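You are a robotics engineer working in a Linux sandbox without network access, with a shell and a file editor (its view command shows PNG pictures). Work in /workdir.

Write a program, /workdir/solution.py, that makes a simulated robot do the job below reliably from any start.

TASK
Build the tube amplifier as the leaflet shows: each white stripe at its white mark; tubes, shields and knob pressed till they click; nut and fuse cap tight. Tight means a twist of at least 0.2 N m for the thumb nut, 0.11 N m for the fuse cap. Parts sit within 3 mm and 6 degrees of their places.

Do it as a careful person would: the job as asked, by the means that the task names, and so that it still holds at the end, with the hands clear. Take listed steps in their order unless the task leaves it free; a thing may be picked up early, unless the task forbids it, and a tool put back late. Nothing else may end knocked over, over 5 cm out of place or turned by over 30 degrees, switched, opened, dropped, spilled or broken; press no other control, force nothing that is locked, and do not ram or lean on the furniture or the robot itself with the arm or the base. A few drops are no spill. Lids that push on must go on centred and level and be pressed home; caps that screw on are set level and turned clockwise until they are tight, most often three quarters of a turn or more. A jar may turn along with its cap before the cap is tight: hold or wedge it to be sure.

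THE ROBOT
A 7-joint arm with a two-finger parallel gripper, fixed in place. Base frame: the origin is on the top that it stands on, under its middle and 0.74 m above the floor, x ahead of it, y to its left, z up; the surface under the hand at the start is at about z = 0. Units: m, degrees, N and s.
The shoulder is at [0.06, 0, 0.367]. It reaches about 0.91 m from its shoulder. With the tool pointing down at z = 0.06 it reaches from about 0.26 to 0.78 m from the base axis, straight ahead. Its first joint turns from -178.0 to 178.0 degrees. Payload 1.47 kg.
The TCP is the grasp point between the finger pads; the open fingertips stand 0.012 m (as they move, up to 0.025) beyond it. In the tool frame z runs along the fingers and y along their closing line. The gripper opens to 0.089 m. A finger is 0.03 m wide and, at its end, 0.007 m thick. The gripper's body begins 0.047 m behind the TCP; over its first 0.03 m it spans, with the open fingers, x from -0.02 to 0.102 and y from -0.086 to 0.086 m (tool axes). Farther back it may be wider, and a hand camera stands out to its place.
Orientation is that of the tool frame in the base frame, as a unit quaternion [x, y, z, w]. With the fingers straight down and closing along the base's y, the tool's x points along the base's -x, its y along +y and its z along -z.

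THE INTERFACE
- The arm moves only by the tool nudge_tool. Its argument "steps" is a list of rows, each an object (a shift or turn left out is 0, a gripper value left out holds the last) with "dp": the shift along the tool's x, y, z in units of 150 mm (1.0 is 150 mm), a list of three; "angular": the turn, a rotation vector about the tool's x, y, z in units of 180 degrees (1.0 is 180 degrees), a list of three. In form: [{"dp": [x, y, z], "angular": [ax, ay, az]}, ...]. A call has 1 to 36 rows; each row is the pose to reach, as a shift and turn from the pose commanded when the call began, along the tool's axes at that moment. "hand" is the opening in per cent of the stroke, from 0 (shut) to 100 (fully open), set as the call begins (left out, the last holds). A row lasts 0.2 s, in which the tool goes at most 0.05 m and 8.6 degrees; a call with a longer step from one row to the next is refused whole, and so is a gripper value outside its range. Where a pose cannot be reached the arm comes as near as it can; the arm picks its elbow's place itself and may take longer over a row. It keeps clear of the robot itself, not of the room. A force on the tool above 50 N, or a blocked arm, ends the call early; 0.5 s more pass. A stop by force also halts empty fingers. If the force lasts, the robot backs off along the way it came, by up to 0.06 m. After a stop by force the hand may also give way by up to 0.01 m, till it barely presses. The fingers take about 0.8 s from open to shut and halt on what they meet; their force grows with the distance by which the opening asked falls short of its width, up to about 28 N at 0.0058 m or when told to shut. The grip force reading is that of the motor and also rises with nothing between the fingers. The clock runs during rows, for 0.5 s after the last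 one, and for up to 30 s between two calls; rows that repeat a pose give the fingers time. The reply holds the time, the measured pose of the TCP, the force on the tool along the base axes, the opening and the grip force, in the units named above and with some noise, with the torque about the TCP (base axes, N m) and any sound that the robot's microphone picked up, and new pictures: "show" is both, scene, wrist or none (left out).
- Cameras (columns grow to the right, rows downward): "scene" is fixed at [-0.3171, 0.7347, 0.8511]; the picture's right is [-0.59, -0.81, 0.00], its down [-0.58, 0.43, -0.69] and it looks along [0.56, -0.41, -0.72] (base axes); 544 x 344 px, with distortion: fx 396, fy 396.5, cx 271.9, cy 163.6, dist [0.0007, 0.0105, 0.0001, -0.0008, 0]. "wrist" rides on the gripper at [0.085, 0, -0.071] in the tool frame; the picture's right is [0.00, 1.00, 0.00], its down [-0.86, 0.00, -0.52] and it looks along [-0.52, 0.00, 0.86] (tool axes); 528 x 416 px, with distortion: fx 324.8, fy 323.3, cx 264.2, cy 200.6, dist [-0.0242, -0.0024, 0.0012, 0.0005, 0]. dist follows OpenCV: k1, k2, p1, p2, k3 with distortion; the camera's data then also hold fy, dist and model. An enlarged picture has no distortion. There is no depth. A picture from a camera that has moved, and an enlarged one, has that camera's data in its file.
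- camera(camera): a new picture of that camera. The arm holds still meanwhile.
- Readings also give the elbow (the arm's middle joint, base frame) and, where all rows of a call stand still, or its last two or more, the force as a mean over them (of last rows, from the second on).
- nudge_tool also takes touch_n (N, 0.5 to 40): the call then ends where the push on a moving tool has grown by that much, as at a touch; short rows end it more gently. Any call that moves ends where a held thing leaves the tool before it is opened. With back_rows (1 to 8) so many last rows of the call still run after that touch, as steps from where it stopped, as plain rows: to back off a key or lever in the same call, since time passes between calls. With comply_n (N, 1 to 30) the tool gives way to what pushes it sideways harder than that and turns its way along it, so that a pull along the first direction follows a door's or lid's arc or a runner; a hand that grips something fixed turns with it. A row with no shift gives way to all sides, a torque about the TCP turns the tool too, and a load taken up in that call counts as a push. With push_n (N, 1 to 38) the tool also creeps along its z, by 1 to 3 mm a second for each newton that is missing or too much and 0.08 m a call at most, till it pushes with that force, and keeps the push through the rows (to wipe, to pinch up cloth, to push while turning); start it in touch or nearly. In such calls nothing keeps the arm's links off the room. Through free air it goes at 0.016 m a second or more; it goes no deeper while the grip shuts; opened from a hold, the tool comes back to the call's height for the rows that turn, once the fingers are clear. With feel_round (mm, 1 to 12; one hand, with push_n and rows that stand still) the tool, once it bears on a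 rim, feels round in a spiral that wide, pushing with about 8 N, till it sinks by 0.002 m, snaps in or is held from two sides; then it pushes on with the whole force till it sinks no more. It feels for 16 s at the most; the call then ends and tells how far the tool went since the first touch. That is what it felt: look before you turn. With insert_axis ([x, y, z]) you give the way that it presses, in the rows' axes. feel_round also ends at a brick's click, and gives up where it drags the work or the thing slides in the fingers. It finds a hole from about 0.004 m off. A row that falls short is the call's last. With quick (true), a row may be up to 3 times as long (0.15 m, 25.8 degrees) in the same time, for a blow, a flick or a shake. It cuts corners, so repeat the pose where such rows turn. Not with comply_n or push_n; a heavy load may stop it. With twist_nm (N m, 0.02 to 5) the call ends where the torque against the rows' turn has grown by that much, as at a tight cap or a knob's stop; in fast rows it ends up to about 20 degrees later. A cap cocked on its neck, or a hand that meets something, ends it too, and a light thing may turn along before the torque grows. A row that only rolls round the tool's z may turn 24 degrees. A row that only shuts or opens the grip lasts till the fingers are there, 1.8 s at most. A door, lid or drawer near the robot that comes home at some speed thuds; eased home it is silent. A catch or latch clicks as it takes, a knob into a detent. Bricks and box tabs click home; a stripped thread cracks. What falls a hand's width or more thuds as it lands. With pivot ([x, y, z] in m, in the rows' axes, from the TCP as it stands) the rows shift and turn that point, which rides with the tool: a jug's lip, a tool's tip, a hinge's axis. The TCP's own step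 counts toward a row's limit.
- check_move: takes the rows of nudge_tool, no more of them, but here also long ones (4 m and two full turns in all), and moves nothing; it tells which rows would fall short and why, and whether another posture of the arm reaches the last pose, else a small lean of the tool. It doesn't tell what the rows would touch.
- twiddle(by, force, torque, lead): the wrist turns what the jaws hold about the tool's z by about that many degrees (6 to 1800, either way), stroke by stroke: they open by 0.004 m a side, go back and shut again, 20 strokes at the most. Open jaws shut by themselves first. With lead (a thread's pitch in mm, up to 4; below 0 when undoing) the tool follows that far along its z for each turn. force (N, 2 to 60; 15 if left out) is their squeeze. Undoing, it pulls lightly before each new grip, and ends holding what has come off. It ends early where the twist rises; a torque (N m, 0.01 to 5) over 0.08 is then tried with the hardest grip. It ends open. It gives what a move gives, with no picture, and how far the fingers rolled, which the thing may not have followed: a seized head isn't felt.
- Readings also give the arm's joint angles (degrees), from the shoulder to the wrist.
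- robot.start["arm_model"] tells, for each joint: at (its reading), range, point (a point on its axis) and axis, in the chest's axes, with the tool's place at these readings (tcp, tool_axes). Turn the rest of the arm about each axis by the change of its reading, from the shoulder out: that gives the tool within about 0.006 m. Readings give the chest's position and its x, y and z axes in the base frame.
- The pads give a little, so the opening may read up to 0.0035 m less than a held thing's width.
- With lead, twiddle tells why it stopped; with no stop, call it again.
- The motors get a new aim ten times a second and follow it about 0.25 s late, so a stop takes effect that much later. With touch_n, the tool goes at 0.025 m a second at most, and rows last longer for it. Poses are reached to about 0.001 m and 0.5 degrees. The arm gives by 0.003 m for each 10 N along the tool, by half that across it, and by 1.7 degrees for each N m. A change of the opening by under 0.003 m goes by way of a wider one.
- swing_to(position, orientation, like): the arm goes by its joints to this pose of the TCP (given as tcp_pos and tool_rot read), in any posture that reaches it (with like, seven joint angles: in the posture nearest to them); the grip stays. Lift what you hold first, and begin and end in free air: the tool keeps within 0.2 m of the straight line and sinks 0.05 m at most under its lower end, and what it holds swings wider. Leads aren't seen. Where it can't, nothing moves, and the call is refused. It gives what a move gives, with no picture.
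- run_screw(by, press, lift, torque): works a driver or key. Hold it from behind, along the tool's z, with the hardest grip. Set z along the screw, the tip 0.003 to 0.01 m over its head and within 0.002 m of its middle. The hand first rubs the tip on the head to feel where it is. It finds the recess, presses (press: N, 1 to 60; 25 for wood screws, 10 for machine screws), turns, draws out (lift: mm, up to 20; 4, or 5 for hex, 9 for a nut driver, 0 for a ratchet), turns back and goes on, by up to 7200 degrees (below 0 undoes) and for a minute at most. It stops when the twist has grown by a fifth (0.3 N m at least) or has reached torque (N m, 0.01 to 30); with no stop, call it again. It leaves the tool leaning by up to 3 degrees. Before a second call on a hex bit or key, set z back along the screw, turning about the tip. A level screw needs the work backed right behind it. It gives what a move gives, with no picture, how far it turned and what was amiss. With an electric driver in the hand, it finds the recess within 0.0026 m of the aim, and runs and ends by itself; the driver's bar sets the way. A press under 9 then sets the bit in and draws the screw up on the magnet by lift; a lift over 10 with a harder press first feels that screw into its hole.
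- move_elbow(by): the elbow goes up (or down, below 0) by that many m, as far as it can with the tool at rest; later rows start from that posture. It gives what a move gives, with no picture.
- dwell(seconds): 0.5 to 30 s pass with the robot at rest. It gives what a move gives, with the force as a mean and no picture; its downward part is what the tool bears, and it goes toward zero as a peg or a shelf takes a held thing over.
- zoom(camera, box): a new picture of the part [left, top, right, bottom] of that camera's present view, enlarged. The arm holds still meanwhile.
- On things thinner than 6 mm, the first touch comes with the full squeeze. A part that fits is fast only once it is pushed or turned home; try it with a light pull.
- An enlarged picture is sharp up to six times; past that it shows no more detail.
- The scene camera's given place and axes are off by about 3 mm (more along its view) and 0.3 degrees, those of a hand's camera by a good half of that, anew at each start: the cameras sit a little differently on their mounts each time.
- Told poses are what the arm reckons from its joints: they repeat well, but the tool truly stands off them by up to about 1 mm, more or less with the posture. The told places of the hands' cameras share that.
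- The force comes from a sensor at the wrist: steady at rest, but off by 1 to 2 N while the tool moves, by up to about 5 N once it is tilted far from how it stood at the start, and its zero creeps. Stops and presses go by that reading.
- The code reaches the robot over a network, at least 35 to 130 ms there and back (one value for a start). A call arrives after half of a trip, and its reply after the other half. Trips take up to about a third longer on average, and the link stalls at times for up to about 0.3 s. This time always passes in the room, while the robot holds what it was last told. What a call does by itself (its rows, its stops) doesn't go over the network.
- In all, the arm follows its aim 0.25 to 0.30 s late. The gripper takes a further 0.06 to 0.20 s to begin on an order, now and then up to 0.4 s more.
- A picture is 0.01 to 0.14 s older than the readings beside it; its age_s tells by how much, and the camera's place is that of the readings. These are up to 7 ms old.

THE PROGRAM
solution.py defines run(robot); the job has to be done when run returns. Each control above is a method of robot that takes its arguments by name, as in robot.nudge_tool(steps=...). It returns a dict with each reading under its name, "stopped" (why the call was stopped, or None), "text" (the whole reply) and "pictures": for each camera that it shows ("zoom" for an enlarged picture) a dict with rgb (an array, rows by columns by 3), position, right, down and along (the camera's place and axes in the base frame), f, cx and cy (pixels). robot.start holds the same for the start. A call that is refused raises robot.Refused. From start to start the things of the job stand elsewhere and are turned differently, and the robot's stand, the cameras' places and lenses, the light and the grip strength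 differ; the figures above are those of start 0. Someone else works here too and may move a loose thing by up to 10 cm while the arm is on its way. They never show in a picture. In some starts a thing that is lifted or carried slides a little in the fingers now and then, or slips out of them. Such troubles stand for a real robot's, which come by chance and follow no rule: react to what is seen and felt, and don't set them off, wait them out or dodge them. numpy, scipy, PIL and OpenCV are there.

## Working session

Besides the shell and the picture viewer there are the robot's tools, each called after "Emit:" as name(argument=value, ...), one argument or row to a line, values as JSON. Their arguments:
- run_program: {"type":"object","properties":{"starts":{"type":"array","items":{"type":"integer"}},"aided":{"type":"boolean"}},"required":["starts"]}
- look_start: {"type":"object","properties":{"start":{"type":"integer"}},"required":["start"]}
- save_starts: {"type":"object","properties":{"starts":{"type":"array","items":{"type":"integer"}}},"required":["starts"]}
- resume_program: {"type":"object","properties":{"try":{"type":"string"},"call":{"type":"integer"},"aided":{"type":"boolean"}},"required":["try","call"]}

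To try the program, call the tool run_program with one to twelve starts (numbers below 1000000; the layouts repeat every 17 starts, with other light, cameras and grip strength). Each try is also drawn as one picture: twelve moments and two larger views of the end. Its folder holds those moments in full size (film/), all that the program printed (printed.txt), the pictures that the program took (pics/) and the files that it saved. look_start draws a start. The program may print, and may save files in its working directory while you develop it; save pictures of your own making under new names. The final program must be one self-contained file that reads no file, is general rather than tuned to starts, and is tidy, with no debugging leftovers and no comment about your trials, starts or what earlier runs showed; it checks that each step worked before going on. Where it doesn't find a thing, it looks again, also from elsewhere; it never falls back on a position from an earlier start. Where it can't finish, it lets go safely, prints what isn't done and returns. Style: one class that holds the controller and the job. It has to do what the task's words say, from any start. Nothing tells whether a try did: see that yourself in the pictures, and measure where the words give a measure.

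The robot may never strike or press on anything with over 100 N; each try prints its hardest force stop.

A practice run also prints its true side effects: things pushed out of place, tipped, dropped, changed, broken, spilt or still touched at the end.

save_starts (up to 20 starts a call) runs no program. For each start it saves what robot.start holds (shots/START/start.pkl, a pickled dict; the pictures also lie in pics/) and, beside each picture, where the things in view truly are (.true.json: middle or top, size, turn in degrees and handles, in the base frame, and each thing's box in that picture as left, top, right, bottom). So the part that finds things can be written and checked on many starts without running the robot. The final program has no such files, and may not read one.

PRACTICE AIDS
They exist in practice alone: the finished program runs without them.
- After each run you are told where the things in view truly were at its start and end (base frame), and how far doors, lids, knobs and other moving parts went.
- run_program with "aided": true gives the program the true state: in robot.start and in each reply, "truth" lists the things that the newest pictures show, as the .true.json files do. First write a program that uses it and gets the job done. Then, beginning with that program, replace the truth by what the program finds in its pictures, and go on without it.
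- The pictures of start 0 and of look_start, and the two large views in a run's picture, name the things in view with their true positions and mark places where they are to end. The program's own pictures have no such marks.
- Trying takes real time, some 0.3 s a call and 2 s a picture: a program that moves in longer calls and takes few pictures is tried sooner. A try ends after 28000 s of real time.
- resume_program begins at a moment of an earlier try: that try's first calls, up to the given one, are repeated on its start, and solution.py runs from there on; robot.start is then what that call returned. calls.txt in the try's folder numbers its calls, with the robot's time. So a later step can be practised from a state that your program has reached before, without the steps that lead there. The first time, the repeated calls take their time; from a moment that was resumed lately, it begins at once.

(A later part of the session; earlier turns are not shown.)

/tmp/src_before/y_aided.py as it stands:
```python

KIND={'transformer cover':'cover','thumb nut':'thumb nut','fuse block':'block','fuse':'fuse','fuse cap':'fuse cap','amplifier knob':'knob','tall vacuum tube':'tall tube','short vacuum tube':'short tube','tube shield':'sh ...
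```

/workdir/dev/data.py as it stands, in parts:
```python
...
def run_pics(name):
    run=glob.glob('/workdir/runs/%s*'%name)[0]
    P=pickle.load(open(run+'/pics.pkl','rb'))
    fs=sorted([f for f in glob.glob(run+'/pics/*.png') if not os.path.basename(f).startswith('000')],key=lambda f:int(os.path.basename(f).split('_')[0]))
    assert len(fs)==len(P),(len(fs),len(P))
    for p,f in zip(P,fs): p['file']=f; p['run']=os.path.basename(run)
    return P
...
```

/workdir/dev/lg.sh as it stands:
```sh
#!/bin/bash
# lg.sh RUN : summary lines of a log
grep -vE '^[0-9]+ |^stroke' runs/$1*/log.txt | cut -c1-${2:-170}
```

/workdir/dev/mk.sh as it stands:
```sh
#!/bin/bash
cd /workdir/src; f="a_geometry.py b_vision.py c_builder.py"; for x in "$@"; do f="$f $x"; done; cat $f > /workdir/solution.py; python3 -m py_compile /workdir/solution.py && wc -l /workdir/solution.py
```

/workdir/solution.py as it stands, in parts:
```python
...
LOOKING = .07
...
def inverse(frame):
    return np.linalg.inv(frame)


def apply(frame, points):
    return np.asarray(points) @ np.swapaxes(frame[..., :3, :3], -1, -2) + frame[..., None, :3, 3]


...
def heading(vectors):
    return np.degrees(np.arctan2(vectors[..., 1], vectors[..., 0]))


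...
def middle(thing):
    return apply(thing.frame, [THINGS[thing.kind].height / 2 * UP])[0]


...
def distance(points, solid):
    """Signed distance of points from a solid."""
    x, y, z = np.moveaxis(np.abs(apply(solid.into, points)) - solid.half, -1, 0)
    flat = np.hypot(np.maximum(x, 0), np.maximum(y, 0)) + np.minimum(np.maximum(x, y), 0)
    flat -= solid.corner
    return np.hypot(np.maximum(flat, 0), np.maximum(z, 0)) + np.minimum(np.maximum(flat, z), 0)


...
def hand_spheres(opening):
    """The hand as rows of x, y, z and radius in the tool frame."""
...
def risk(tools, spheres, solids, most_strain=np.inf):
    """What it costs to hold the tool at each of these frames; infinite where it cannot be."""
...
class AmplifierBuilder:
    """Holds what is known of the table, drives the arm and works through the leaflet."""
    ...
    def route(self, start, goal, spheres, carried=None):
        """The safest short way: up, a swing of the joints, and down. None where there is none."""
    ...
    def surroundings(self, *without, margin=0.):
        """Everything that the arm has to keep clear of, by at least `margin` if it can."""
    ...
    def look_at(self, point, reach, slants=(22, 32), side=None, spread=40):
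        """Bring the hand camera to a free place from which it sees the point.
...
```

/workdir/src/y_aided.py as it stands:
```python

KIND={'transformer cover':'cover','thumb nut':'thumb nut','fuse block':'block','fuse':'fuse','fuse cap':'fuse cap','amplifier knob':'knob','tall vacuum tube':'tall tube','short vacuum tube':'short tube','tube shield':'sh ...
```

Emit:
run_program(
  starts=[136,137,138,139,140,141,142,143],
  aided=true,
)

```text
start 136: the program ran to its end; ended at 843 s after 554 calls; force stops 0; side effects: none; picture: runs/031_start136/film.png
truly, at the start (base frame, m): amplifier chassis middle [0.233, 0.184, 0.06], turned -87.0 degrees; transformer cover middle [0.38, -0.014, 0.029], turned 85.0 degrees; tall vacuum tube middle [0.339, 0.482, 0.056], turned -97.0 degrees; tall vacuum tube middle [0.157, 0.433, 0.017], turned 83.0 degrees; short vacuum tube middle [0.313, 0.417, 0.042], turned -87.0 degrees; short vacuum tube middle [0.133, 0.564, 0.037], turned -153.0 degrees; tube shield middle [0.342, 0.583, 0.039], turned 92.0 degrees; tube shield middle [0.457, 0.631, 0.039], turned -106.0 degrees; thumb nut middle [0.28, -0.239, 0.007], turned 95.0 degrees; fuse cap middle [0.256, -0.151, 0.013], turned -167.0 degrees; amplifier knob middle [0.282, -0.012, 0.009], turned 125.0 degrees; leaflet middle [0.545, 0.209, 0.133], turned -91.0 degrees; tube holder middle [0.294, 0.463, 0.009], turned -112.0 degrees
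truly, at the end (base frame, m): amplifier chassis middle [0.233, 0.184, 0.06], turned -87.0 degrees; transformer cover middle [0.274, 0.104, 0.079], turned 93.0 degrees; tall vacuum tube middle [0.274, 0.202, 0.102], turned -86.0 degrees; tall vacuum tube middle [0.27, 0.274, 0.102], turned -88.0 degrees; short vacuum tube middle [0.196, 0.198, 0.088], turned -85.0 degrees; short vacuum tube middle [0.192, 0.27, 0.088], turned -87.0 degrees; tube shield middle [0.192, 0.27, 0.089], turned 66.0 degrees; tube shield middle [0.196, 0.198, 0.089], turned 67.0 degrees; thumb nut middle [0.273, 0.104, 0.115], turned 73.0 degrees; fuse cap middle [0.189, 0.136, 0.075], turned -64.0 degrees; amplifier knob middle [0.193, 0.078, 0.062], turned -86.0 degrees; tube holder middle [0.293, 0.463, 0.009], turned -112.0 degrees; leaflet middle [0.545, 0.209, 0.133], turned -91.0 degrees; fuse block middle [0.249, -0.096, 0.007], turned -88.0 degrees
All done.
cpu 63 MB 447 calls 554 pics 108 robot time 842.8

start 137: the program ran to its end; ended at 1227 s after 803 calls; force stops 0; side effects: none; picture: runs/031_start137/film.png
truly, at the start (base frame, m): amplifier chassis middle [0.328, -0.016, 0.06], turned -139.0 degrees; transformer cover middle [0.222, -0.297, 0.029], turned 141.0 degrees; tall vacuum tube middle [0.526, 0.283, 0.017], turned 43.0 degrees; tall vacuum tube middle [0.446, 0.224, 0.017], turned 52.0 degrees; short vacuum tube middle [0.546, 0.078, 0.042], turned -108.0 degrees; short vacuum tube middle [0.587, 0.318, 0.037], turned -155.0 degrees; tube shield middle [0.471, 0.368, 0.039], turned -60.0 degrees; tube shield middle [0.736, 0.082, 0.039], turned 108.0 degrees; fuse cap middle [0.134, -0.279, 0.013], turned 180.0 degrees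; amplifier knob middle [0.193, -0.234, 0.009], turned -129.0 degrees; leaflet middle [0.565, -0.124, 0.133], turned -131.0 degrees; tube holder middle [0.544, 0.127, 0.009], turned -133.0 degrees
truly, at the end (base frame, m): amplifier chassis middle [0.328, -0.014, 0.06], turned -138.0 degrees; transformer cover middle [0.29, -0.095, 0.079], turned -138.0 degrees; tall vacuum tube middle [0.421, 0.013, 0.102], turned -140.0 degrees; tall vacuum tube middle [0.368, -0.035, 0.102], turned -139.0 degrees; short vacuum tube middle [0.316, 0.024, 0.088], turned -137.0 degrees; short vacuum tube middle [0.37, 0.071, 0.088], turned -146.0 degrees; tube shield middle [0.316, 0.024, 0.089], turned -98.0 degrees; tube shield middle [0.37, 0.071, 0.089], turned -8.0 degrees; thumb nut middle [0.29, -0.095, 0.115], turned 10.0 degrees; fuse cap middle [0.263, -0.01, 0.075], turned -74.0 degrees; amplifier knob middle [0.219, -0.049, 0.062], turned -127.0 degrees; tube holder middle [0.542, 0.124, 0.009], turned -137.0 degrees; leaflet middle [0.564, -0.124, 0.133], turned -131.0 degrees; fuse block middle [0.172, -0.142, 0.007], turned -161.0 degrees
tall tube: it does not go in
tall tube: it does not go in
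shield: it slipped out of the fingers
All done.
cpu 92 MB 430 calls 803 pics 170 robot time 1226.5

start 138: the program ran to its end; ended at 938 s after 623 calls; force stops 0; side effects: none; picture: runs/031_start138/film.png
truly, at the start (base frame, m): amplifier chassis middle [0.231, -0.11, 0.06], turned -130.0 degrees; transformer cover middle [0.406, -0.151, 0.029], turned -50.0 degrees; fuse middle [0.107, -0.406, 0.016], turned -161.0 degrees; tall vacuum tube middle [0.571, 0.194, 0.017], turned -95.0 degrees; tall vacuum tube middle [0.337, 0.167, 0.017], turned 57.0 degrees; short vacuum tube middle [0.473, -0.085, 0.037], turned 62.0 degrees; short vacuum tube middle [0.299, 0.123, 0.037], turned 139.0 degrees; tube shield middle [0.622, 0.057, 0.039], turned -149.0 degrees; tube shield middle [0.453, 0.205, 0.039], turned 51.0 degrees; thumb nut middle [0.104, -0.284, 0.007], turned 58.0 degrees; fuse cap middle [0.214, -0.352, 0.013], turned 50.0 degrees; amplifier knob middle [-0.022, -0.347, 0.009], turned 81.0 degrees; fuse block middle [0.107, -0.406, 0.007], turned -161.0 degrees; leaflet middle [0.504, -0.268, 0.133], turned -135.0 degrees
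truly, at the end (base frame, m): amplifier chassis middle [0.247, -0.12, 0.06], turned -120.0 degrees; transformer cover middle [0.237, -0.209, 0.079], turned -120.0 degrees; tall vacuum tube middle [0.328, -0.065, 0.102], turned -120.0 degrees; tall vacuum tube middle [0.292, -0.127, 0.102], turned -119.0 degrees; short vacuum tube middle [0.26, -0.026, 0.088], turned -120.0 degrees; short vacuum tube middle [0.224, -0.088, 0.088], turned -120.0 degrees; tube shield middle [0.26, -0.026, 0.089], turned -170.0 degrees; tube shield middle [0.224, -0.088, 0.089], turned 11.0 degrees; fuse cap middle [0.184, -0.137, 0.075], turned 97.0 degrees; amplifier knob middle [0.155, -0.187, 0.062], turned -120.0 degrees; tube holder middle [0.474, 0.057, 0.009], turned -133.0 degrees; leaflet middle [0.504, -0.268, 0.133], turned -135.0 degrees
All done.
cpu 61 MB 414 calls 623 pics 119 robot time 937.9

start 139: the program ran to its end; ended at 859 s after 576 calls; force stops 0; side effects: none; picture: runs/031_start139/film.png
truly, at the start (base frame, m): amplifier chassis middle [0.259, -0.105, 0.06], turned -142.0 degrees; transformer cover middle [0.13, -0.333, 0.029], turned -139.0 degrees; tall vacuum tube middle [0.64, -0.049, 0.017], turned -151.0 degrees; tall vacuum tube middle [0.409, 0.087, 0.056], turned -177.0 degrees; short vacuum tube middle [0.516, -0.038, 0.037], turned 109.0 degrees; short vacuum tube middle [0.558, 0.217, 0.037], turned 7.0 degrees; tube shield middle [0.296, 0.184, 0.039], turned 37.0 degrees; tube shield middle [0.465, 0.253, 0.039], turned -88.0 degrees; thumb nut middle [0.406, -0.16, 0.007], turned -6.0 degrees; fuse cap middle [0.227, -0.398, 0.013], turned 28.0 degrees; amplifier knob middle [0.078, -0.385, 0.009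], turned 118.0 degrees; tube holder middle [0.455, 0.068, 0.009], turned -157.0 degrees; leaflet middle [0.483, -0.302, 0.133], turned -137.0 degrees
truly, at the end (base frame, m): amplifier chassis middle [0.266, -0.111, 0.06], turned -137.0 degrees; transformer cover middle [0.231, -0.193, 0.079], turned -137.0 degrees; tall vacuum tube middle [0.359, -0.081, 0.102], turned -135.0 degrees; tall vacuum tube middle [0.306, -0.13, 0.102], turned -136.0 degrees; short vacuum tube middle [0.253, -0.074, 0.088], turned -136.0 degrees; short vacuum tube middle [0.305, -0.024, 0.088], turned -137.0 degrees; tube shield middle [0.305, -0.024, 0.089], turned -9.0 degrees; tube shield middle [0.253, -0.074, 0.089], turned -85.0 degrees; thumb nut middle [0.231, -0.193, 0.115], turned -53.0 degrees; fuse cap middle [0.201, -0.109, 0.075], turned 180.0 degrees; amplifier knob middle [0.159, -0.149, 0.062], turned -137.0 degrees; tube holder middle [0.455, 0.068, 0.009], turned -157.0 degrees; leaflet middle [0.483, -0.302, 0.133], turned -137.0 degrees; fuse block middle [0.098, -0.255, 0.007], turned -136.0 degrees
All done.
cpu 60 MB 438 calls 576 pics 114 robot time 858.5

start 140: the program ran to its end; ended at 1021 s after 681 calls; force stops 0; side effects: none; picture: runs/031_start140/film.png
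truly, at the start (base frame, m): amplifier chassis middle [0.255, 0.085, 0.06], turned -97.0 degrees; transformer cover middle [0.249, -0.284, 0.029], turned 113.0 degrees; tall vacuum tube middle [0.34, 0.37, 0.056], turned -74.0 degrees; tall vacuum tube middle [0.271, 0.299, 0.056], turned -109.0 degrees; short vacuum tube middle [0.341, 0.3, 0.042], turned -64.0 degrees; short vacuum tube middle [0.212, 0.524, 0.037], turned -96.0 degrees; tube shield middle [0.169, 0.334, 0.039], turned 80.0 degrees; tube shield middle [0.245, 0.457, 0.039], turned -4.0 degrees; thumb nut middle [0.258, -0.109, 0.007], turned -155.0 degrees; fuse cap middle [0.313, -0.107, 0.013], turned 124.0 degrees; amplifier knob middle [0.447, -0.181, 0.009], turned 53.0 degrees; leaflet middle [0.516, 0.184, 0.133], turned -92.0 degrees; tube holder middle [0.306, 0.335, 0.009], turned -89.0 degrees
truly, at the end (base frame, m): amplifier chassis middle [0.273, 0.086, 0.06], turned -88.0 degrees; transformer cover middle [0.312, 0.006, 0.079], turned 92.0 degrees; tall vacuum tube middle [0.314, 0.104, 0.102], turned -81.0 degrees; tall vacuum tube middle [0.312, 0.176, 0.102], turned -88.0 degrees; short vacuum tube middle [0.234, 0.173, 0.088], turned -89.0 degrees; short vacuum tube middle [0.236, 0.101, 0.088], turned -85.0 degrees; tube shield middle [0.236, 0.101, 0.089], turned 32.0 degrees; tube shield middle [0.234, 0.173, 0.089], turned -31.0 degrees; thumb nut middle [0.312, 0.006, 0.115], turned -129.0 degrees; fuse cap middle [0.229, 0.039, 0.075], turned 173.0 degrees; amplifier knob middle [0.231, -0.019, 0.062], turned -89.0 degrees; tube holder middle [0.305, 0.335, 0.009], turned -89.0 degrees; leaflet middle [0.516, 0.184, 0.133], turned -92.0 degrees; fuse block middle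 [0.313, -0.179, 0.007], turned -76.0 degrees
All done.
cpu 111 MB 423 calls 681 pics 147 robot time 1021.3

start 141: the program ran to its end; ended at 344 s after 194 calls; force stops 0; side effects: none; picture: runs/031_start141/film.png
truly, at the start (base frame, m): amplifier chassis middle [0.325, -0.098, 0.06], turned -126.0 degrees; transformer cover middle [0.142, -0.408, 0.029], turned -19.0 degrees; tall vacuum tube middle [0.74, 0.167, 0.017], turned 111.0 degrees; tall vacuum tube middle [0.332, 0.144, 0.017], turned -38.0 degrees; short vacuum tube middle [0.592, 0.077, 0.042], turned -127.0 degrees; short vacuum tube middle [0.403, 0.285, 0.037], turned -19.0 degrees; tube shield middle [0.719, 0.204, 0.039], turned -2.0 degrees; tube shield middle [0.641, 0.263, 0.039], turned 148.0 degrees; thumb nut middle [0.219, 0.007, 0.007], turned 134.0 degrees; fuse cap middle [0.159, -0.246, 0.013], turned -90.0 degrees; amplifier knob middle [0.263, -0.343, 0.009], turned 68.0 degrees; tube holder middle [0.607, 0.124, 0.009], turned -152.0 degrees; leaflet middle [0.554, -0.216, 0.133], turned -133.0 degrees
truly, at the end (base frame, m): amplifier chassis middle [0.325, -0.098, 0.06], turned -126.0 degrees; transformer cover middle [0.307, -0.186, 0.079], turned -125.0 degrees; fuse middle [0.071, -0.159, 0.016], turned -166.0 degrees; tall vacuum tube middle [0.74, 0.167, 0.017], turned 111.0 degrees; tall vacuum tube middle [0.332, 0.144, 0.017], turned -38.0 degrees; short vacuum tube middle [0.592, 0.077, 0.042], turned -127.0 degrees; short vacuum tube middle [0.403, 0.285, 0.037], turned -19.0 degrees; tube shield middle [0.719, 0.204, 0.039], turned -2.0 degrees; tube shield middle [0.641, 0.263, 0.039], turned 148.0 degrees; thumb nut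 middle [0.307, -0.186, 0.115], turned 133.0 degrees; fuse cap middle [0.159, -0.246, 0.013], turned -90.0 degrees; amplifier knob middle [0.263, -0.343, 0.009], turned 68.0 degrees; leaflet middle [0.554, -0.216, 0.133], turned -133.0 degrees; fuse block middle [0.071, -0.159, 0.007], turned -166.0 degrees
Not done: thumb nut, fuse, fuse cap, knob, tall tube, tall tube, short tube, short tube, shield, shield
cpu 40 MB 435 calls 194 pics 37 robot time 343.5

start 142: the program ran to its end; ended at 1611 s after 983 calls; force stops 0; side effects: none; picture: runs/031_start142/film.png
truly, at the start (base frame, m): amplifier chassis middle [0.295, -0.067, 0.06], turned -144.0 degrees; transformer cover middle [0.169, -0.446, 0.029], turned -36.0 degrees; tall vacuum tube middle [0.574, 0.093, 0.017], turned 137.0 degrees; tall vacuum tube middle [0.431, 0.189, 0.056], turned -146.0 degrees; short vacuum tube middle [0.598, 0.029, 0.037], turned 80.0 degrees; short vacuum tube middle [0.472, 0.246, 0.042], turned -136.0 degrees; tube shield middle [0.703, 0.053, 0.039], turned -45.0 degrees; tube shield middle [0.643, 0.172, 0.039], turned -42.0 degrees; fuse cap middle [0.135, -0.321, 0.013], turned 5.0 degrees; amplifier knob middle [0.15, -0.262, 0.009], turned 125.0 degrees; tube holder middle [0.48, 0.197, 0.009], turned -126.0 degrees
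truly, at the end (base frame, m): amplifier chassis middle [0.306, -0.08, 0.06], turned -135.0 degrees; transformer cover middle [0.274, -0.164, 0.079], turned -134.0 degrees; tall vacuum tube middle [0.434, 0.182, 0.058], turned -100.0 degrees; tall vacuum tube middle [0.347, -0.098, 0.102], turned -136.0 degrees; short vacuum tube middle [0.598, 0.029, 0.037], turned 80.0 degrees; short vacuum tube middle [0.48, 0.239, 0.042], turned -132.0 degrees; tube shield middle [0.703, 0.053, 0.039], turned -45.0 degrees; tube shield middle [0.643, 0.172, 0.039], turned -42.0 degrees; thumb nut middle [0.274, -0.164, 0.115], turned 161.0 degrees; fuse cap middle [0.241, -0.08, 0.075], turned 66.0 degrees; amplifier knob middle [0.2, -0.121, 0.062], turned -134.0 degrees; leaflet middle [0.477, -0.216, 0.133], turned -133.0 degrees; fuse block middle [0.109, -0.171, 0.007], turned -109.0 degrees
Not done: tall tube, short tube, short tube, shield, shield
cpu 290 MB 429 calls 983 pics 266 robot time 1610.7

start 143: the program ran to its end; ended at 1458 s after 845 calls; force stops 0; side effects: none; picture: runs/031_start143/film.png
truly, at the start (base frame, m): amplifier chassis middle [0.27, 0.06, 0.06], turned -90.0 degrees; transformer cover middle [0.384, -0.17, 0.029], turned 167.0 degrees; tall vacuum tube middle [0.387, 0.323, 0.056], turned -75.0 degrees; tall vacuum tube middle [0.209, 0.283, 0.017], turned 6.0 degrees; short vacuum tube middle [0.388, 0.253, 0.042], turned -65.0 degrees; short vacuum tube middle [0.078, 0.478, 0.037], turned 68.0 degrees; tube shield middle [0.232, 0.387, 0.039], turned -169.0 degrees; tube shield middle [0.147, 0.36, 0.039], turned 57.0 degrees; thumb nut middle [0.216, -0.348, 0.007], turned -20.0 degrees; fuse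 cap middle [0.429, -0.084, 0.013], turned 139.0 degrees; amplifier knob middle [0.374, -0.336, 0.009], turned -159.0 degrees; leaflet middle [0.559, 0.08, 0.133], turned -90.0 degrees; fuse block middle [0.266, -0.17, 0.007], turned -71.0 degrees
truly, at the end (base frame, m): amplifier chassis middle [0.28, 0.062, 0.06], turned -85.0 degrees; transformer cover middle [0.323, -0.016, 0.079], turned -85.0 degrees; fuse middle [0.266, -0.17, 0.016], turned -71.0 degrees; tall vacuum tube middle [0.387, 0.323, 0.056], turned -75.0 degrees; tall vacuum tube middle [0.209, 0.283, 0.017], turned 6.0 degrees; short vacuum tube middle [0.388, 0.253, 0.042], turned -65.0 degrees; short vacuum tube middle [0.078, 0.478, 0.037], turned 68.0 degrees; tube shield middle [0.232, 0.387, 0.039], turned -169.0 degrees; tube shield middle [0.147, 0.36, 0.039], turned 57.0 degrees; thumb nut middle [0.216, -0.348, 0.007], turned -20.0 degrees; fuse cap middle [0.429, -0.084, 0.013], turned 139.0 degrees; amplifier knob middle [0.374, -0.336, 0.009], turned -159.0 degrees; leaflet middle [0.559, 0.08, 0.133], turned -90.0 degrees; fuse block middle [0.266, -0.17, 0.007], turned -71.0 degrees
Not done: thumb nut, fuse, fuse cap, knob, tall tube, tall tube, short tube, short tube, shield, shield
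cpu 448 MB 435 calls 845 pics 261 robot time 1458.3
```

```bash
cd /workdir; dev/lg.sh 031_start137 150 | sed -n '/===== knob/,$p' | grep -v "^plan" | head -120
```

```text
===== knob [ 0.1931 -0.2324 -0.    ] upright
check_place knob [0.5345 0.4459] like 0.73 moved [ 0.4 -0.5  0. ] axis [0. 0. 1.]
check_grip knob [0. 0. 0.] [-0. -0. -0.]
check_grip stripe -0.8 0.53
check_chassis 0.13 [58.4 -4.1] 10.57
height knob 0.5 True [-1.1  1.1]
check_chassis 0.27 [-0.6 -0.1] 0.56
sits_well edges 0.50
sits_well stripe 12.0 1.35
is_seated knob False
check_chassis 0.17 [0.2 1.4] -0.20
sits_well edges 0.28
sits_well stripe 0.0 0.00
is_seated knob False
check_chassis 0.26 [-0.2  0.1] -0.33
sits_well edges 0.46
sits_well stripe 175.3 0.02
is_seated knob True
measure tall tube [0.433  0.8098] like 1.08 moved [-0.3 -0.1  0. ] axis [ 0.78 -0.62  0.  ]
===== tall tube [0.4048 0.2553 0.0175] lying
check_place tall tube [0.3835 0.4868] like 0.87 moved [0.9 1.2 0. ] axis [ 0.78 -0.62  0.  ]
check_grip tall tube [ 0.5  0.  -1. ] [ 0. -0. -0.]
check_grip stripe 121.6 0.12
height tall tube 0.0 False [-0.1 -0.4]
measure tall tube [0.4363 0.6022] like 1.01 moved [-1.8 -0.9  0. ] axis [0.01 0.   1.  ]
measure stripe 11.0 0.01
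measure tall tube [0.4622 0.6587] like 1.08 moved [0.6 0.4 0. ] axis [0.01 0.   1.  ]
measure stripe 13.0 0.00
measure tall tube [0.4758 0.6781] like 1.11 moved [-0.1  0.   0. ] axis [0.01 0.   1.  ]
measure stripe 13.0 0.00
measure tall tube [0.4946 0.6846] like 1.15 moved [-0.  -0.4  0. ] axis [0.01 0.   1.  ]
measure stripe 16.6 0.95
===== tall tube [0.4923 0.1262 0.005 ] upright
check_place tall tube [0.3426 0.5952] like 0.84 moved [0.1 0.6 0. ] axis [0.01 0.   1.  ]
check_grip tall tube [ 0.5  0.  -1. ] [0. 0. 0.]
check_grip stripe 0.0 0.00
check_chassis 0.54 [ 0.3 -0.1] -0.06
height tall tube 0.8 True [ 0.1 -0.1]
check_chassis 0.66 [ 0.4 -0.2] 0.04
sits_well edges 0.31
sits_well stripe -1.3 1.25
is_seated tall tube True
measure tall tube [0.4172 0.6776] like 1.00 moved [ 0.1 -0.1  0. ] axis [ 0.68 -0.74  0.  ]
===== tall tube [0.49   0.3202 0.0175] lying
check_place tall tube [0.3558 0.4955] like 0.83 moved [0.5 0.7 0. ] axis [ 0.68 -0.74  0.  ]
check_grip tall tube [-3.7  0.   2.9] [ 0.  -3.2 -0. ]
check_grip stripe 121.8 0.13
height tall tube 0.4 False [0.2 0.4]
measure tall tube [0.4235 0.6019] like 0.99 moved [-1.3 -0.7  0. ] axis [0.   0.01 1.  ]
measure stripe 9.4 0.17
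measure tall tube [0.4419 0.7041] like 1.06 moved [0.8 0.4 0. ] axis [0.   0.01 1.  ]
measure stripe 13.0 0.00
measure tall tube [0.4587 0.6993] like 1.09 moved [-0.1  0.   0. ] axis [0.   0.01 1.  ]
measure stripe 13.0 0.00
measure tall tube [0.4811 0.7067] like 1.13 moved [-0.1 -0.5  0. ] axis [0.   0.01 1.  ]
measure stripe 15.0 0.91
===== tall tube [0.4933 0.1255 0.005 ] upright
check_place tall tube [0.382  0.4585] like 0.86 moved [-0.3  0.7  0. ] axis [0.   0.01 1.  ]
check_grip tall tube [0.  0.  0.5] [ 0.  0. -0.]
check_grip stripe 0.0 0.00
check_chassis 0.49 [-0.4  0.5] -0.07
height tall tube 14.7 True [-0.5 -0.4]
height tall tube 12.3 True [ 1.3 -0.6]
height tall tube 11.9 True [-0.1 -2.3]
height tall tube 11.1 True [-0.1 -5. ]
tall tube: it does not go in
check_grip tall tube [ 3.3  0.  -0. ] [ 0.   1.6 -0. ]
check_grip stripe 175.5 0.02
check_chassis 0.46 [-0.8 -1.6] 1.07
height tall tube 11.0 True [ 0.8 -0.8]
height tall tube 10.3 True [ 2.  -1.9]
height tall tube 10.1 True [ 2.  -1.5]
height tall tube 9.9 True [ 1.2 -1.3]
tall tube: it does not go in
check_grip tall tube [-1.8  0.   1.1] [-0.  -1.6 -0. ]
check_grip stripe -90.4 0.02
height tall tube 19.6 False [-0.   0.8]
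height tall tube 9.0 False [ 3.  -1.3]
height tall tube 8.5 False [0.2 1.3]
height tall tube 8.4 False [-0.5  4. ]
check_grip tall tube [4.3 0.  7.9] [-0.   1.6 -0. ]
check_grip stripe 0.0 0.00
check_chassis 0.81 [-0.1 -0.3] -0.13
stock 7 0.75 missing []
measure tall tube [0.0295 0.0325] like 0.07 moved [-0.1 -4.1  0. ] axis [0.01 0.01 1.  ]
stock 4 0.75 tall tube 0.99 [ 257. -528.   17.] missing []
measure tall tube [0.3726 0.5486] like 0.88 moved [0.4 0.3 0. ] axis [-0.17 -0.99  0.  ]
===== tall tube [ 0.2662 -0.4774  0.0175] lying
check_place tall tube [0.2829 0.274 ] like 0.61 moved [ 0.8 -0.6  0. ] axis [-0.16 -0.99  0.  ]
check_grip tall tube [-1.2  0.  -1.3] [-0.  -3.2 -0. ]
check_grip stripe -153.9 0.46
height tall tube 9.0 False [ 0.1 -0.4]
height tall tube -1.5 False [ 2.1 -1.4]
measure tall tube [0.3968 0.7703] like 1.00 moved [0.5 1.  0. ] axis [-0.  0.  1.]
measure stripe 49.0 0.00
measure tall tube [0.441  0.7364] like 1.07 moved [ 0.1 -0.6  0. ] axis [-0.  0.  1.]
measure stripe 49.0 0.00
measure tall tube [0.4567 0.7535] like 1.10 moved [-0.1  0.2  0. ] axis [-0.  0.  1.]
measure stripe -177.0 0.00
measure tall tube [0.4646 0.775 ] like 1.13 moved [-0.2 -0.1  0. ] axis [-0.  0.  1.]
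measure stripe -149.0 1.13
===== tall tube [0.4918 0.1269 0.005 ] upright
check_place tall tube [0.3659 0.7204] like 0.93 moved [ 0.3 -0.2  0. ] axis [-0.  0.  1.]
check_grip tall tube [ 0.   0.  -0.5] [-0.  0.  0.]
check_grip stripe 105.8 0.07
check_chassis 0.46 [ 0.5 -0. ] -0.26
height tall tube 0.1 True [-0.6 -0.5]
check_chassis 0.60 [ 0.1 -0.3] 0.17
sits_well edges 0.31
sits_well stripe -2.3 1.28
is_seated tall tube True
measure short tube [0.4089 0.6166] like 0.97 moved [-5.1 -3.9  0. ] axis [0. 0. 1.]
measure stripe 159.5 0.92
===== short tube [0.5395 0.0753 0.005 ] upright
check_place short tube [0.4209 0.5269] like 0.96 moved [0.2 1.1 0. ] axis [0. 0. 1.]
check_grip short tube [-1.  0.  0.] [-0.  0.  0.]
check_grip stripe -166.9 0.09
check_chassis 0.54 [-0.6  0.9] 0.15
height short tube -0.2 True [-0.5  0.2]
check_chassis 0.60 [ 0.6 -1.5] -0.34
```

```bash
cd /workdir && dev/lg.sh 031_start141 250 | tail -32; echo; dev/lg.sh 031_start143 400 | head -40
```

```text
survey 0.80 [-5.6 -2.8] -0.01
stock 14 0.65 block 1.11 [  72. -159.    7.] holder 1.01 [607. 124.   9.] tall tube 1.23 [332. 144.  18.] knob 1.16 [ 263. -343.    9.] fuse cap 1.11 [ 159. -246.   12.] thumb nut 1.09 [219.   7.   7.] short tube 1.06 [402. 286.  36.] cover 1.02 [ 14
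measure cover [0.7309 0.8   ] like 0.89 moved [-0.2 -0.3 -0. ] axis [0. 0. 1.]
===== cover [ 0.1419 -0.4082 -0.    ] upright
plan   0.0/0
check_place cover [0.6297 0.6667] like 0.76 moved [ 0.1 -0.1  0. ] axis [0. 0. 1.]
check_grip cover [0.  0.  0.5] [ 0.  0. -0.]
check_chassis 0.40 [ 0.3 -0.8] 0.26
height cover -0.4 False [-0.3  0.5]
check_chassis 0.64 [-0.1  0.1] 0.14
sits_well edges 0.59
is_seated cover True
measure thumb nut [0.8063 0.8333] like 0.97 moved [ 0.5 -0.3  0. ] axis [0. 0. 1.]
===== thumb nut [0.2193 0.0066 0.    ] upright
plan   7.8/16
check_place thumb nut [0.6685 0.7143] like 0.81 moved [-0.3  0.   0. ] axis [0. 0. 1.]
check_grip thumb nut [-1.  0.  1.] [-0.  0. -0.]
check_chassis 0.36 [-0.7  0.4] -0.01
height thumb nut 8.8 False [0.4 0.2]
height thumb nut 3.8 False [ 0.3 -0.5]
tight False [-0.04, 0.08, 0.2]
tight False [-0.01, 0.01, 0.2]
check_chassis 0.61 [-0.5 -0.3] -0.12
sits_well edges 0.59
is_seated thumb nut True
Not done: thumb nut, fuse, fuse cap, knob, tall tube, tall tube, short tube, short tube, shield, shield

survey 0.81 [ 5.  11.2] 0.83
stock 14 0.65 block 1.07 [ 267. -170.    7.] holder 0.88 [353. 288.   9.] tall tube 1.11 [387. 324.  56.] short tube 1.06 [388. 253.  42.] tall tube 1.05 [210. 284.  18.] short tube 1.02 [ 77. 479.  37.] thumb nut 0.97 [ 216. -348.    7.] knob 0.95 [ 375. -337.    9.] shield 0.88 [232. 388.  39.] fuse cap 0.86 [429. -84.  13.] fuse 0.84 [ 268. -170.   16.] shield 0.79 [147. 361.  39.] missing ['co
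stock 6 0.75 missing ['cover']
stock 12 0.7 missing ['cover']
stock 14 0.58 cover 0.81 [ 385. -170.   28.] missing []
check_chassis 0.93 [-1.1 -4.7] -1.44
measure cover [0.8062 0.853 ] like 0.98 moved [ 28.7  -5.5 -28. ] axis [0. 0. 1.]
===== cover [ 0.3848 -0.1702  0.    ] upright
plan   0.3/8
check_place cover [0.6173 0.6667] like 0.75 moved [-0.3  0.2  0. ] axis [0. 0. 1.]
check_grip cover [ 0.   0.  -0.5] [-0. -0. -0.]
check_chassis 0.61 [-0.3 -0.2] 0.13
height cover 0.3 False [0.3 0.2]
check_chassis 0.52 [-0.3 -0.4] -0.17
sits_well edges 0.59
is_seated cover True
stock 4 0.75 thumb nut 1.02 [ 216. -348.    7.] missing []
stock 3 0.75 missing ['thumb nut']
stock 8 0.7 missing ['thumb nut']
stock 14 0.58 thumb nut 0.67 [ 219. -345.   14.] missing []
stock 3 0.75 missing ['thumb nut']
stock 11 0.7 thumb nut 0.78 [ 220. -344.   14.] missing []
stock 4 0.75 missing ['thumb nut']
stock 11 0.7 missing ['thumb nut']
stock 14 0.58 thumb nut 0.60 [ 221. -347.   14.] missing []
stock 4 0.75 missing ['thumb nut']
stock 9 0.7 missing ['thumb nut']
stock 14 0.58 thumb nut 0.61 [ 221. -341.   14.] missing []
stock 3 0.75 missing ['thumb nut']
stock 8 0.7 missing ['thumb nut']
stock 14 0.58 missing ['thumb nut']
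stock 4 0.75 missing ['thumb nut']
stock 12 0.7 missing ['thumb nut']
stock 14 0.58 thumb nut 0.74 [ 218. -345.   14.] fuse 0.69 [ 267. -170.   16.] missing []
stock 4 0.75 missing ['thumb nut']
stock 11 0.7 missing ['thumb nut']
stock 14 0.58 thumb nut 0.62 [ 489. -123.   14.] missing []
Not done: thumb nut, fuse, fuse cap, knob, tall tube, tall tube, short tube, short tube, shield, shield
```

```bash
cd /workdir && grep -E "screw|^tight" runs/031_start141/log.txt | cut -c1-215 | sed 's/mount\/screw\///' | tail -42; echo; sed -n '/is_seated cover True/,$p' runs/031_start143/log.txt | head -14 | cut -c1-260
```

```text
142 roll 33 {'comply_n': 2, 'twist_nm': 0.27} t212 p 302.7 -188.7 143.3 F -3.1 -1.7 0.1 Mz 0.03 o27.2 q -30 -8 -14 163 34 26 69 
143 fingers 1 {'hand': 39.33} t214 p 304.0 -189.0 144.7 F 0.2 0.1 0.3 Mz 0.0 o34.4 q -30 -8 -14 163 33 26 69 
144 mount/screw 14 {'quick': True} t217 p 303.9 -181.3 142.5 F 0.1 0.1 -0.1 Mz -0.02 o34.4 q -25 -11 -22 170 -60 8 -113 
145 fingers 1 {'hand': 0.0} t218 p 304.3 -181.5 142.7 F 1.7 1.7 1.5 Mz 0.0 o27.2 q -25 -11 -22 170 -60 8 -113 
146 roll 33 {'comply_n': 2, 'twist_nm': 0.27} t226 p 303.0 -188.3 142.1 F 0.0 -0.2 0.3 Mz 0.01 o27.2 q -27 -8 -16 163 34 25 70 
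147 fingers 1 {'hand': 39.33} t227 p 303.3 -188.4 143.0 F -0.1 0.1 0.1 Mz -0.01 o34.4 q -27 -8 -16 163 34 25 71 
148 mount/screw 14 {'quick': True} t230 p 304.1 -180.6 141.0 F 0.2 0.7 -0.8 Mz -0.03 o34.4 q -23 -11 -23 170 -61 8 -112 
149 fingers 1 {'hand': 0.0} t231 p 304.7 -182.1 141.3 F 1.7 -1.6 0.2 Mz 0.0 o27.2 q -23 -11 -24 170 -60 8 -114 
150 roll 33 {'comply_n': 2, 'twist_nm': 0.27} t238 p 303.1 -188.3 140.8 F -0.3 -1.0 0.3 Mz 0.0 o27.2 q -25 -8 -18 163 34 24 70 
151 fingers 1 {'hand': 39.33} t240 p 303.4 -188.0 141.9 F 0.5 0.2 0.1 Mz 0.0 o34.4 q -25 -8 -18 163 34 24 70 
152 mount/screw 14 {'quick': True} t243 p 304.2 -182.2 140.8 F 0.4 0.1 0.1 Mz -0.01 o34.4 q -22 -11 -26 170 -61 8 -113 
153 fingers 1 {'hand': 0.0} t244 p 304.3 -182.0 140.8 F 1.5 1.0 0.1 Mz -0.01 o27.2 q -22 -11 -26 170 -61 8 -113 
154 roll 33 {'comply_n': 2, 'twist_nm': 0.27} t252 p 303.2 -188.2 139.9 F 0.5 -0.7 0.2 Mz 0.03 o27.2 q -24 -8 -19 163 34 24 71 
155 fingers 1 {'hand': 39.33} t253 p 303.1 -187.9 141.1 F 0.5 0.4 0.1 Mz 0.01 o34.4 q -24 -8 -19 163 33 24 71 
156 mount/screw 14 {'quick': True} t256 p 304.7 -181.6 140.3 F 0.2 0.2 0.0 Mz -0.02 o34.4 q -22 -10 -26 169 -62 8 -112 
157 fingers 1 {'hand': 0.0} t257 p 304.4 -181.7 140.1 F -0.6 1.1 1.5 Mz -0.02 o27.2 q -22 -10 -26 169 -62 8 -111 
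158 roll 33 {'comply_n': 2, 'twist_nm': 0.27} t264 p 303.2 -188.2 139.2 F -0.5 0.0 -0.1 Mz -0.03 o27.2 q -23 -8 -19 164 34 24 71 
159 fingers 1 {'hand': 39.33} t266 p 303.2 -188.1 140.2 F 0.2 0.4 0.2 Mz -0.01 o34.4 q -24 -8 -19 164 34 24 71 
160 mount/screw 14 {'quick': True} t270 p 304.2 -182.2 139.8 F 0.0 0.2 0.1 Mz -0.01 o34.4 q -21 -10 -26 169 -62 8 -112 
161 fingers 1 {'hand': 0.0} t271 p 304.5 -181.9 139.9 F 1.3 0.1 -0.2 Mz -0.04 o27.2 q -21 -10 -26 169 -62 8 -112 
162 roll 33 {'comply_n': 2, 'twist_nm': 0.27} t278 p 303.2 -188.2 139.5 F -0.2 -0.8 0.0 Mz 0.01 o27.2 q -23 -8 -20 163 34 24 71 
163 fingers 1 {'hand': 39.33} t279 p 302.8 -188.4 139.9 F 0.2 0.2 -0.1 Mz -0.02 o34.4 q -23 -8 -20 163 34 24 71 
164 mount/screw 14 {'quick': True} t282 p 304.9 -181.6 140.3 F 0.2 0.5 0.0 Mz -0.03 o34.4 q -20 -10 -27 169 -63 8 -111 
165 fingers 1 {'hand': 0.0} t284 p 304.8 -182.0 140.4 F -0.5 -2.1 -0.1 Mz -0.04 o27.2 q -20 -10 -26 169 -63 8 -111 
166 roll 33 {'comply_n': 2, 'twist_nm': 0.27} t291 p 303.3 -188.0 139.9 F 0.1 -0.3 0.2 Mz -0.01 o27.2 q -22 -8 -21 164 36 23 69 
167 fingers 1 {'hand': 39.33} t292 p 303.3 -187.9 141.0 F 0.3 0.2 0.0 Mz 0.01 o34.4 q -22 -8 -21 164 35 23 70 
168 mount/screw 14 {'quick': True} t295 p 304.8 -182.0 139.1 F 0.2 0.1 -0.1 Mz -0.02 o34.4 q -20 -10 -27 169 -63 8 -111 
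169 fingers 1 {'hand': 0.0} t297 p 304.8 -182.2 139.1 F 0.2 1.0 2.1 Mz 0.01 o27.2 q -20 -10 -27 169 -63 8 -111 
170 roll 33 {'comply_n': 2, 'twist_nm': 0.27} t304 p 307.3 -189.9 139.3 F 0.2 0.0 0.3 Mz 0.02 o27.5 q -21 0 -22 152 16 40 23 ['stopped in row 27: the torque grew by the amount asked; the ']
tight False [-0.04, 0.08, 0.2]
174 fingers 1 {'hand': 39.33} t308 p 306.9 -189.8 139.3 F 0.2 0.1 0.2 Mz 0.01 o34.7 q -21 0 -22 152 17 39 26 
175 mount/screw 11 {'quick': True} t311 p 304.6 -181.7 139.7 F 0.5 0.3 0.3 Mz -0.03 o34.7 q -20 -10 -27 169 -62 8 -112 
176 fingers 1 {'hand': 0.0} t312 p 304.4 -181.9 139.7 F 1.3 -1.2 -0.1 Mz 0.02 o28.1 q -20 -10 -27 169 -62 8 -112 
177 roll 33 {'comply_n': 2, 'twist_nm': 0.27} t314 p 306.2 -181.2 139.6 F 0.4 -0.6 0.2 Mz 0.01 o27.2 q -19 -10 -21 167 -56 17 -88 ['stopped in row 4: the torque grew by the amount asked; the c']
tight False [-0.01, 0.01, 0.2]
181 fingers 1 {'hand': 39.33} t317 p 306.5 -180.8 139.6 F 0.2 0.2 -0.2 Mz -0.02 o34.7 q -18 -10 -20 166 -54 19 -85 
182 mount/screw 2 {'quick': True} t318 p 304.5 -181.8 140.2 F 0.4 0.3 -0.1 Mz -0.02 o34.7 q -21 -10 -27 169 -64 8 -110 
183 fingers 1 {'hand': 0.0} t320 p 304.4 -181.8 140.0 F -0.2 1.4 1.8 Mz -0.03 o27.5 q -21 -10 -27 169 -64 8 -110 
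184 roll 33 {'comply_n': 2, 'twist_nm': 0.27} t331 p 303.2 -188.2 140.0 F 0.5 -2.8 0.1 Mz 0.17 o27.5 q -23 -8 -20 164 33 23 72 
185 fingers 1 {'hand': 39.33} t332 p 303.1 -188.2 140.0 F 0.1 0.2 0.1 Mz 0.0 o34.7 q -23 -8 -20 164 33 23 72 
186 mount/screw 14 {'quick': True} t336 p 304.3 -181.0 139.9 F -0.2 0.2 -0.3 Mz 0.0 o34.7 q -20 -10 -27 169 -63 8 -111 
187 fingers 1 {'hand': 0.0} t337 p 304.1 -181.4 139.9 F 0.5 -1.4 -0.1 Mz 0.07 o27.5 q -20 -10 -27 169 -63 8 -111 

is_seated cover True
225 measure/look_at/travel 1 {'hand': 78.65} t344 p 366.6 -14.3 170.4 F -0.1 -0.1 0.1 Mz 0.01 o70.4 q -3 -6 0 150 0 47 -3 
226 look_at/travel/swing 0  t347 p 226.9 -338.1 170.8 F -0.2 -0.2 0.1 Mz -0.01 o70.4 q -45 -1 -18 147 0 34 -108 
227 measure/look_at/travel 2  t348 p 226.2 -336.6 98.3 F -0.2 0.1 0.3 Mz -0.01 o70.4 q -46 13 -16 148 10 20 -116 
228 locate/inspect/measure zoom
229 sweep/look_at/travel 5 {'hand': 78.65} t359 p 295.1 -263.8 177.5 F 0.1 -0.3 0.0 Mz 0.0 o70.4 q -37 -6 -12 152 -3 34 -91 
230 inspect/search/sweep camera
231 sweep/look_at/travel 1 {'hand': 78.65} t360 p 295.1 -263.5 207.2 F 0.0 0.0 0.6 Mz -0.01 o70.4 q -37 -11 -12 151 -4 40 -90 
232 look_at/travel/swing 0  t365 p 140.0 -300.8 206.9 F -0.1 0.1 0.4 Mz 0.0 o70.4 q -76 -20 1 158 1 41 149 
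233 inspect/search/sweep camera
234 sweep/look_at/travel 1 {'hand': 78.65} t366 p 140.0 -300.9 206.9 F 0.0 0.2 0.3 Mz -0.01 o70.4 q -76 -20 1 158 1 41 149 
235 look_at/travel/swing 0  t368 p 293.5 -327.7 206.9 F -0.2 0.0 0.5 Mz -0.01 o70.4 q -60 -2 6 141 0 41 110 
236 inspect/search/sweep camera
237 sweep/look_at/travel 1 {'hand': 78.65} t369 p 293.0 -327.7 206.9 F -0.2 0.0 0.3 Mz -0.01 o70.4 q -61 -2 6 141 0 41 110 
```

```bash
cd /workdir && grep -hE "^(17[0-3]|17[7-9]|180) " runs/031_start141/log.txt | cut -c1-330; for r in 136 137 138 139 140 142; do echo == $r; grep -E -B4 "^tight" runs/031_start$r/log.txt | grep -E "roll|^tight" | sed -E 's/ q .*(\[.stopped in row [0-9]+).*/ \1/; s/ q [-0-9 ]+$//; s/mount.screw.//; s/.comply_n.: 2, //' | cut -c1-150; done; grep -h "finger_force" -r runs/031_start141/calls.txt | head -2; head -c 600 runs/031_start141/printed.txt
```

```text
170 mount/screw/roll 33 {'comply_n': 2, 'twist_nm': 0.27} t304 p 307.3 -189.9 139.3 F 0.2 0.0 0.3 Mz 0.02 o27.5 q -21 0 -22 152 16 40 23 ['stopped in row 27: the torque grew by the amount asked; the ']
171 is_tight/is_tight/roll 1  t305 p 307.2 -189.8 139.3 F -0.2 0.3 0.7 Mz 0.21 o27.5 q -21 0 -22 152 16 40 24 
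172 is_tight/is_tight/roll 1  t306 p 307.1 -189.8 139.3 F 0.0 0.3 0.4 Mz 0.21 o27.5 q -21 0 -22 152 16 40 25 
173 is_tight/is_tight/roll 1  t306 p 307.0 -189.8 139.3 F -0.1 0.5 0.9 Mz 0.2 o28.1 q -21 0 -22 152 17 40 26 
177 mount/screw/roll 33 {'comply_n': 2, 'twist_nm': 0.27} t314 p 306.2 -181.2 139.6 F 0.4 -0.6 0.2 Mz 0.01 o27.2 q -19 -10 -21 167 -56 17 -88 ['stopped in row 4: the torque grew by the amount asked; the c']
178 is_tight/is_tight/roll 1  t314 p 306.2 -181.0 139.6 F -0.1 0.4 0.3 Mz 0.22 o27.5 q -19 -10 -20 167 -56 17 -88 
179 is_tight/is_tight/roll 1  t315 p 306.3 -180.9 139.6 F -0.1 0.4 0.7 Mz 0.14 o27.5 q -18 -10 -20 167 -55 18 -86 
180 is_tight/is_tight/roll 1  t316 p 306.4 -180.7 139.6 F -0.2 0.5 0.5 Mz 0.2 o27.5 q -18 -10 -20 166 -54 18 -85 
== 136
174 roll 23 {'twist_nm': 0.27} t311 p 275.0 109.2 140.6 F 0.5 -0.9 1.4 Mz -0.17 o27.3 ['stopped in row 7
175 is_tight/is_tight/roll 1  t312 p 275.1 109.3 140.6 F 0.3 -0.2 0.7 Mz 0.29 o27.3
tight True [0.09, -0.01, 0.29]
280 roll 15 {'twist_nm': 0.16} t471 p 193.1 135.4 99.0 F 0.7 -0.7 -0.3 Mz -0.16 o25.3 ['stopped in row 15
281 is_tight/is_tight/roll 1  t472 p 193.1 135.4 99.0 F -0.1 0.3 -0.1 Mz 0.18 o25.3
tight True [0.05, -0.09, 0.18]
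== 137
175 roll 23 {'twist_nm': 0.27} t296 p 291.6 -96.2 137.4 F -0.4 -0.5 0.6 Mz 0.01 o27.2 ['stopped in row 9
176 is_tight/is_tight/roll 1  t297 p 291.8 -96.2 137.4 F 0.2 -0.1 0.3 Mz 0.27 o27.2
tight True [0.05, 0.03, 0.27]
275 roll 19 {'twist_nm': 0.16} t436 p 266.7 -9.9 101.3 F 0.6 -0.4 0.3 Mz -0.2 o25.6 ['stopped in row 8
276 is_tight/is_tight/roll 1  t437 p 266.7 -9.9 101.3 F 0.4 -0.8 0.4 Mz 0.16 o25.6
tight True [0.08, 0.06, 0.16]
== 138
209 roll 24 {'twist_nm': 0.27} t355 p 237.6 -209.1 135.6 F 0.1 0.6 0.5 Mz -0.25 o26.8 ['stopped in row 11
210 is_tight/is_tight/roll 1  t356 p 237.7 -209.1 135.6 F -1.0 1.6 2.1 Mz 0.21 o26.8
211 is_tight/is_tight/roll 1  t357 p 237.8 -209.0 135.5 F -0.6 0.1 0.6 Mz 0.35 o27.2
tight True [-0.04, -0.01, 0.35]
313 roll 15 {'twist_nm': 0.16} t507 p 187.9 -138.1 100.1 F 0.5 -0.3 0.6 Mz -0.14 o25.2 ['stopped in row 5
314 is_tight/is_tight/roll 1  t508 p 187.9 -138.2 100.1 F 0.4 0.3 0.8 Mz 0.18 o25.2
tight True [-0.05, -0.01, 0.18]
== 139
184 roll 28 {'twist_nm': 0.27} t329 p 231.5 -196.1 137.6 F 0.6 0.4 -0.2 Mz -0.16 o27.2 ['stopped in row 19
185 is_tight/is_tight/roll 1  t330 p 231.5 -196.0 137.6 F 0.6 0.5 -0.1 Mz 0.22 o27.2
186 is_tight/is_tight/roll 1  t330 p 231.4 -195.9 137.6 F 0.5 -0.1 -0.1 Mz 0.28 o27.2
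tight True [0.03, 0.09, 0.28]
301 roll 12 {'twist_nm': 0.16} t498 p 207.3 -113.0 100.4 F 0.5 -0.9 0.1 Mz -0.14 o25.3 ['stopped in row 10
302 is_tight/is_tight/roll 1  t498 p 207.3 -113.1 100.4 F 0.3 -0.3 -0.4 Mz 0.21 o25.3
tight True [0.01, 0.04, 0.21]
== 140
300 roll 26 {'twist_nm': 0.27} t524 p 313.5 3.8 136.7 F -0.2 -0.9 0.2 Mz -0.21 o27.2 ['stopped in row 23
301 is_tight/is_tight/roll 1  t525 p 313.5 3.9 136.8 F -0.5 0.2 0.3 Mz 0.24 o26.8
302 is_tight/is_tight/roll 1  t526 p 313.4 3.8 136.7 F 0.3 0.1 -0.1 Mz 0.27 o27.2
tight True [-0.06, 0.03, 0.27]
421 roll 11 {'twist_nm': 0.16} t691 p 232.5 40.3 98.7 F -0.2 0.0 0.6 Mz -0.16 o25.2 ['stopped in row 5
422 is_tight/is_tight/roll 1  t692 p 232.5 40.2 98.7 F -0.4 -0.1 0.3 Mz 0.19 o25.2
tight True [-0.06, -0.01, 0.19]
== 142
218 roll 35 {'twist_nm': 0.27} t410 p 272.1 -166.1 137.9 F -0.9 1.1 0.0 Mz -0.23 o26.9 ['stopped in row 32
219 is_tight/is_tight/roll 1  t411 p 272.2 -166.1 137.9 F -0.2 0.6 0.0 Mz 0.21 o27.2
220 is_tight/is_tight/roll 1  t412 p 272.3 -165.9 137.9 F -0.2 0.6 -0.1 Mz 0.28 o27.2
tight True [-0.07, 0.0, 0.28]
319 roll 18 {'twist_nm': 0.16} t562 p 242.0 -84.2 99.6 F 0.5 0.3 -1.1 Mz -0.18 o25.2 ['stopped in row 18
320 is_tight/is_tight/roll 1  t563 p 241.9 -84.2 99.6 F 0.2 0.2 -1.0 Mz 0.2 o25.2
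tight True [-0.04, 0.11, 0.2]
Not done: thumb nut, fuse, fuse cap, knob, tall tube, tall tube, short tube, short tube, shield, shield
cpu 40 MB 435 calls 194 pics 37 robot time 343.5
```

```bash
cd /workdir && dev/mk.sh y_aided.py >/dev/null && cat > dev/st.py <<'E'
import sys; sys.path[:0]=['/workdir','/workdir/dev']
import solution as S
from solution import *
from data import *
from mont import mont
np.set_printoptions(precision=3,suppress=True,linewidth=200)
def builder(p):
    b=AmplifierBuilder.__new__(AmplifierBuilder); vars(b).update(mistaken=[],out_of_reach=[],held=None,grip=None,tidy=True,tool=p['tool'],reply={'opening':p['opening'],'joint angles':p['q']}); vars(b).update(pickle.loads(p['state']))
    if p['held']: b.held=[t for t in b.loose if t.kind==p['held']][0]; b.grip=p['grip']
    return b
def at(P,n): return [p for p in P if p['n']==n][0]
E
cat > /tmp/t2.py <<'E'
import sys; sys.path[:0]=['/workdir/dev']
from st import *
P=run_pics('031_start143'); p=at(P,228); b=builder(p)
print([(t.kind,middle(t)) for t in b.loose]); print(b.table[:3,3],heading(b.table[:3,0]))
part=[t for t in b.loose if t.kind=='thumb nut'][0]
print(apply(inverse(b.table),[middle(part)]))
for s in b.surroundings(): 
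    d=distance(middle(part)[None],s)[0]
    if d<.15: print(round(d,3),s.half,inverse(s.into)[:3,3])
def travel(goal,opening=None):
    w=b.route(b.tool,goal,hand_spheres(LOOKING)); print('travel',goal[:3,3],goal[:3,2],w and w.cost, risk(np.array([b.tool,goal]),hand_spheres(LOOKING),b.surroundings(margin=.035),12)); raise RuntimeError
b.travel=travel
print(b.look_at(middle(part),.19,(22,32),heading(b.tool[:3,0])+130))
E
python3 /tmp/t2.py
```

```text
[('block', array([ 0.267, -0.17 ,  0.007])), ('holder', array([0.353, 0.288, 0.009])), ('tall tube', array([0.387, 0.324, 0.056])), ('short tube', array([0.388, 0.253, 0.042])), ('tall tube', array([0.21 , 0.284, 0.018])), ('short tube', array([0.077, 0.479, 0.037])), ('thumb nut', array([ 0.216, -0.348,  0.007])), ('knob', array([ 0.375, -0.337,  0.009])), ('shield', array([0.232, 0.388, 0.039])), ('fuse cap', array([ 0.429, -0.084,  0.013])), ('fuse', array([ 0.268, -0.17 ,  0.016])), ('shield', array([0.147, 0.361, 0.039]))]
[0.264 0.063 0.   ] -87.56661371608512
[[ 0.409 -0.065  0.007]]
-0.007 [0.    0.    0.007] [ 0.216 -0.348  0.007]
0.144 [0.    0.    0.009] [ 0.375 -0.337  0.009]
0.007 [0.49 0.41 0.05] [ 0.264  0.063 -0.05 ]
0.091 [0.5 1.5 1.5] [ 0.307 -0.936  0.5  ]
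travel [ 0.203 -0.341  0.099] [ 0.  0. -1.] None [0.   0.33]
travel [ 0.209 -0.353  0.115] [ 0.085 -0.19  -0.978] None [0.    0.342]
travel [ 0.202 -0.345  0.099] [ 0.  0. -1.] None [0.   1.77]
travel [ 0.208 -0.357  0.112] [ 0.085 -0.19  -0.978] None [0.    1.808]
False
```

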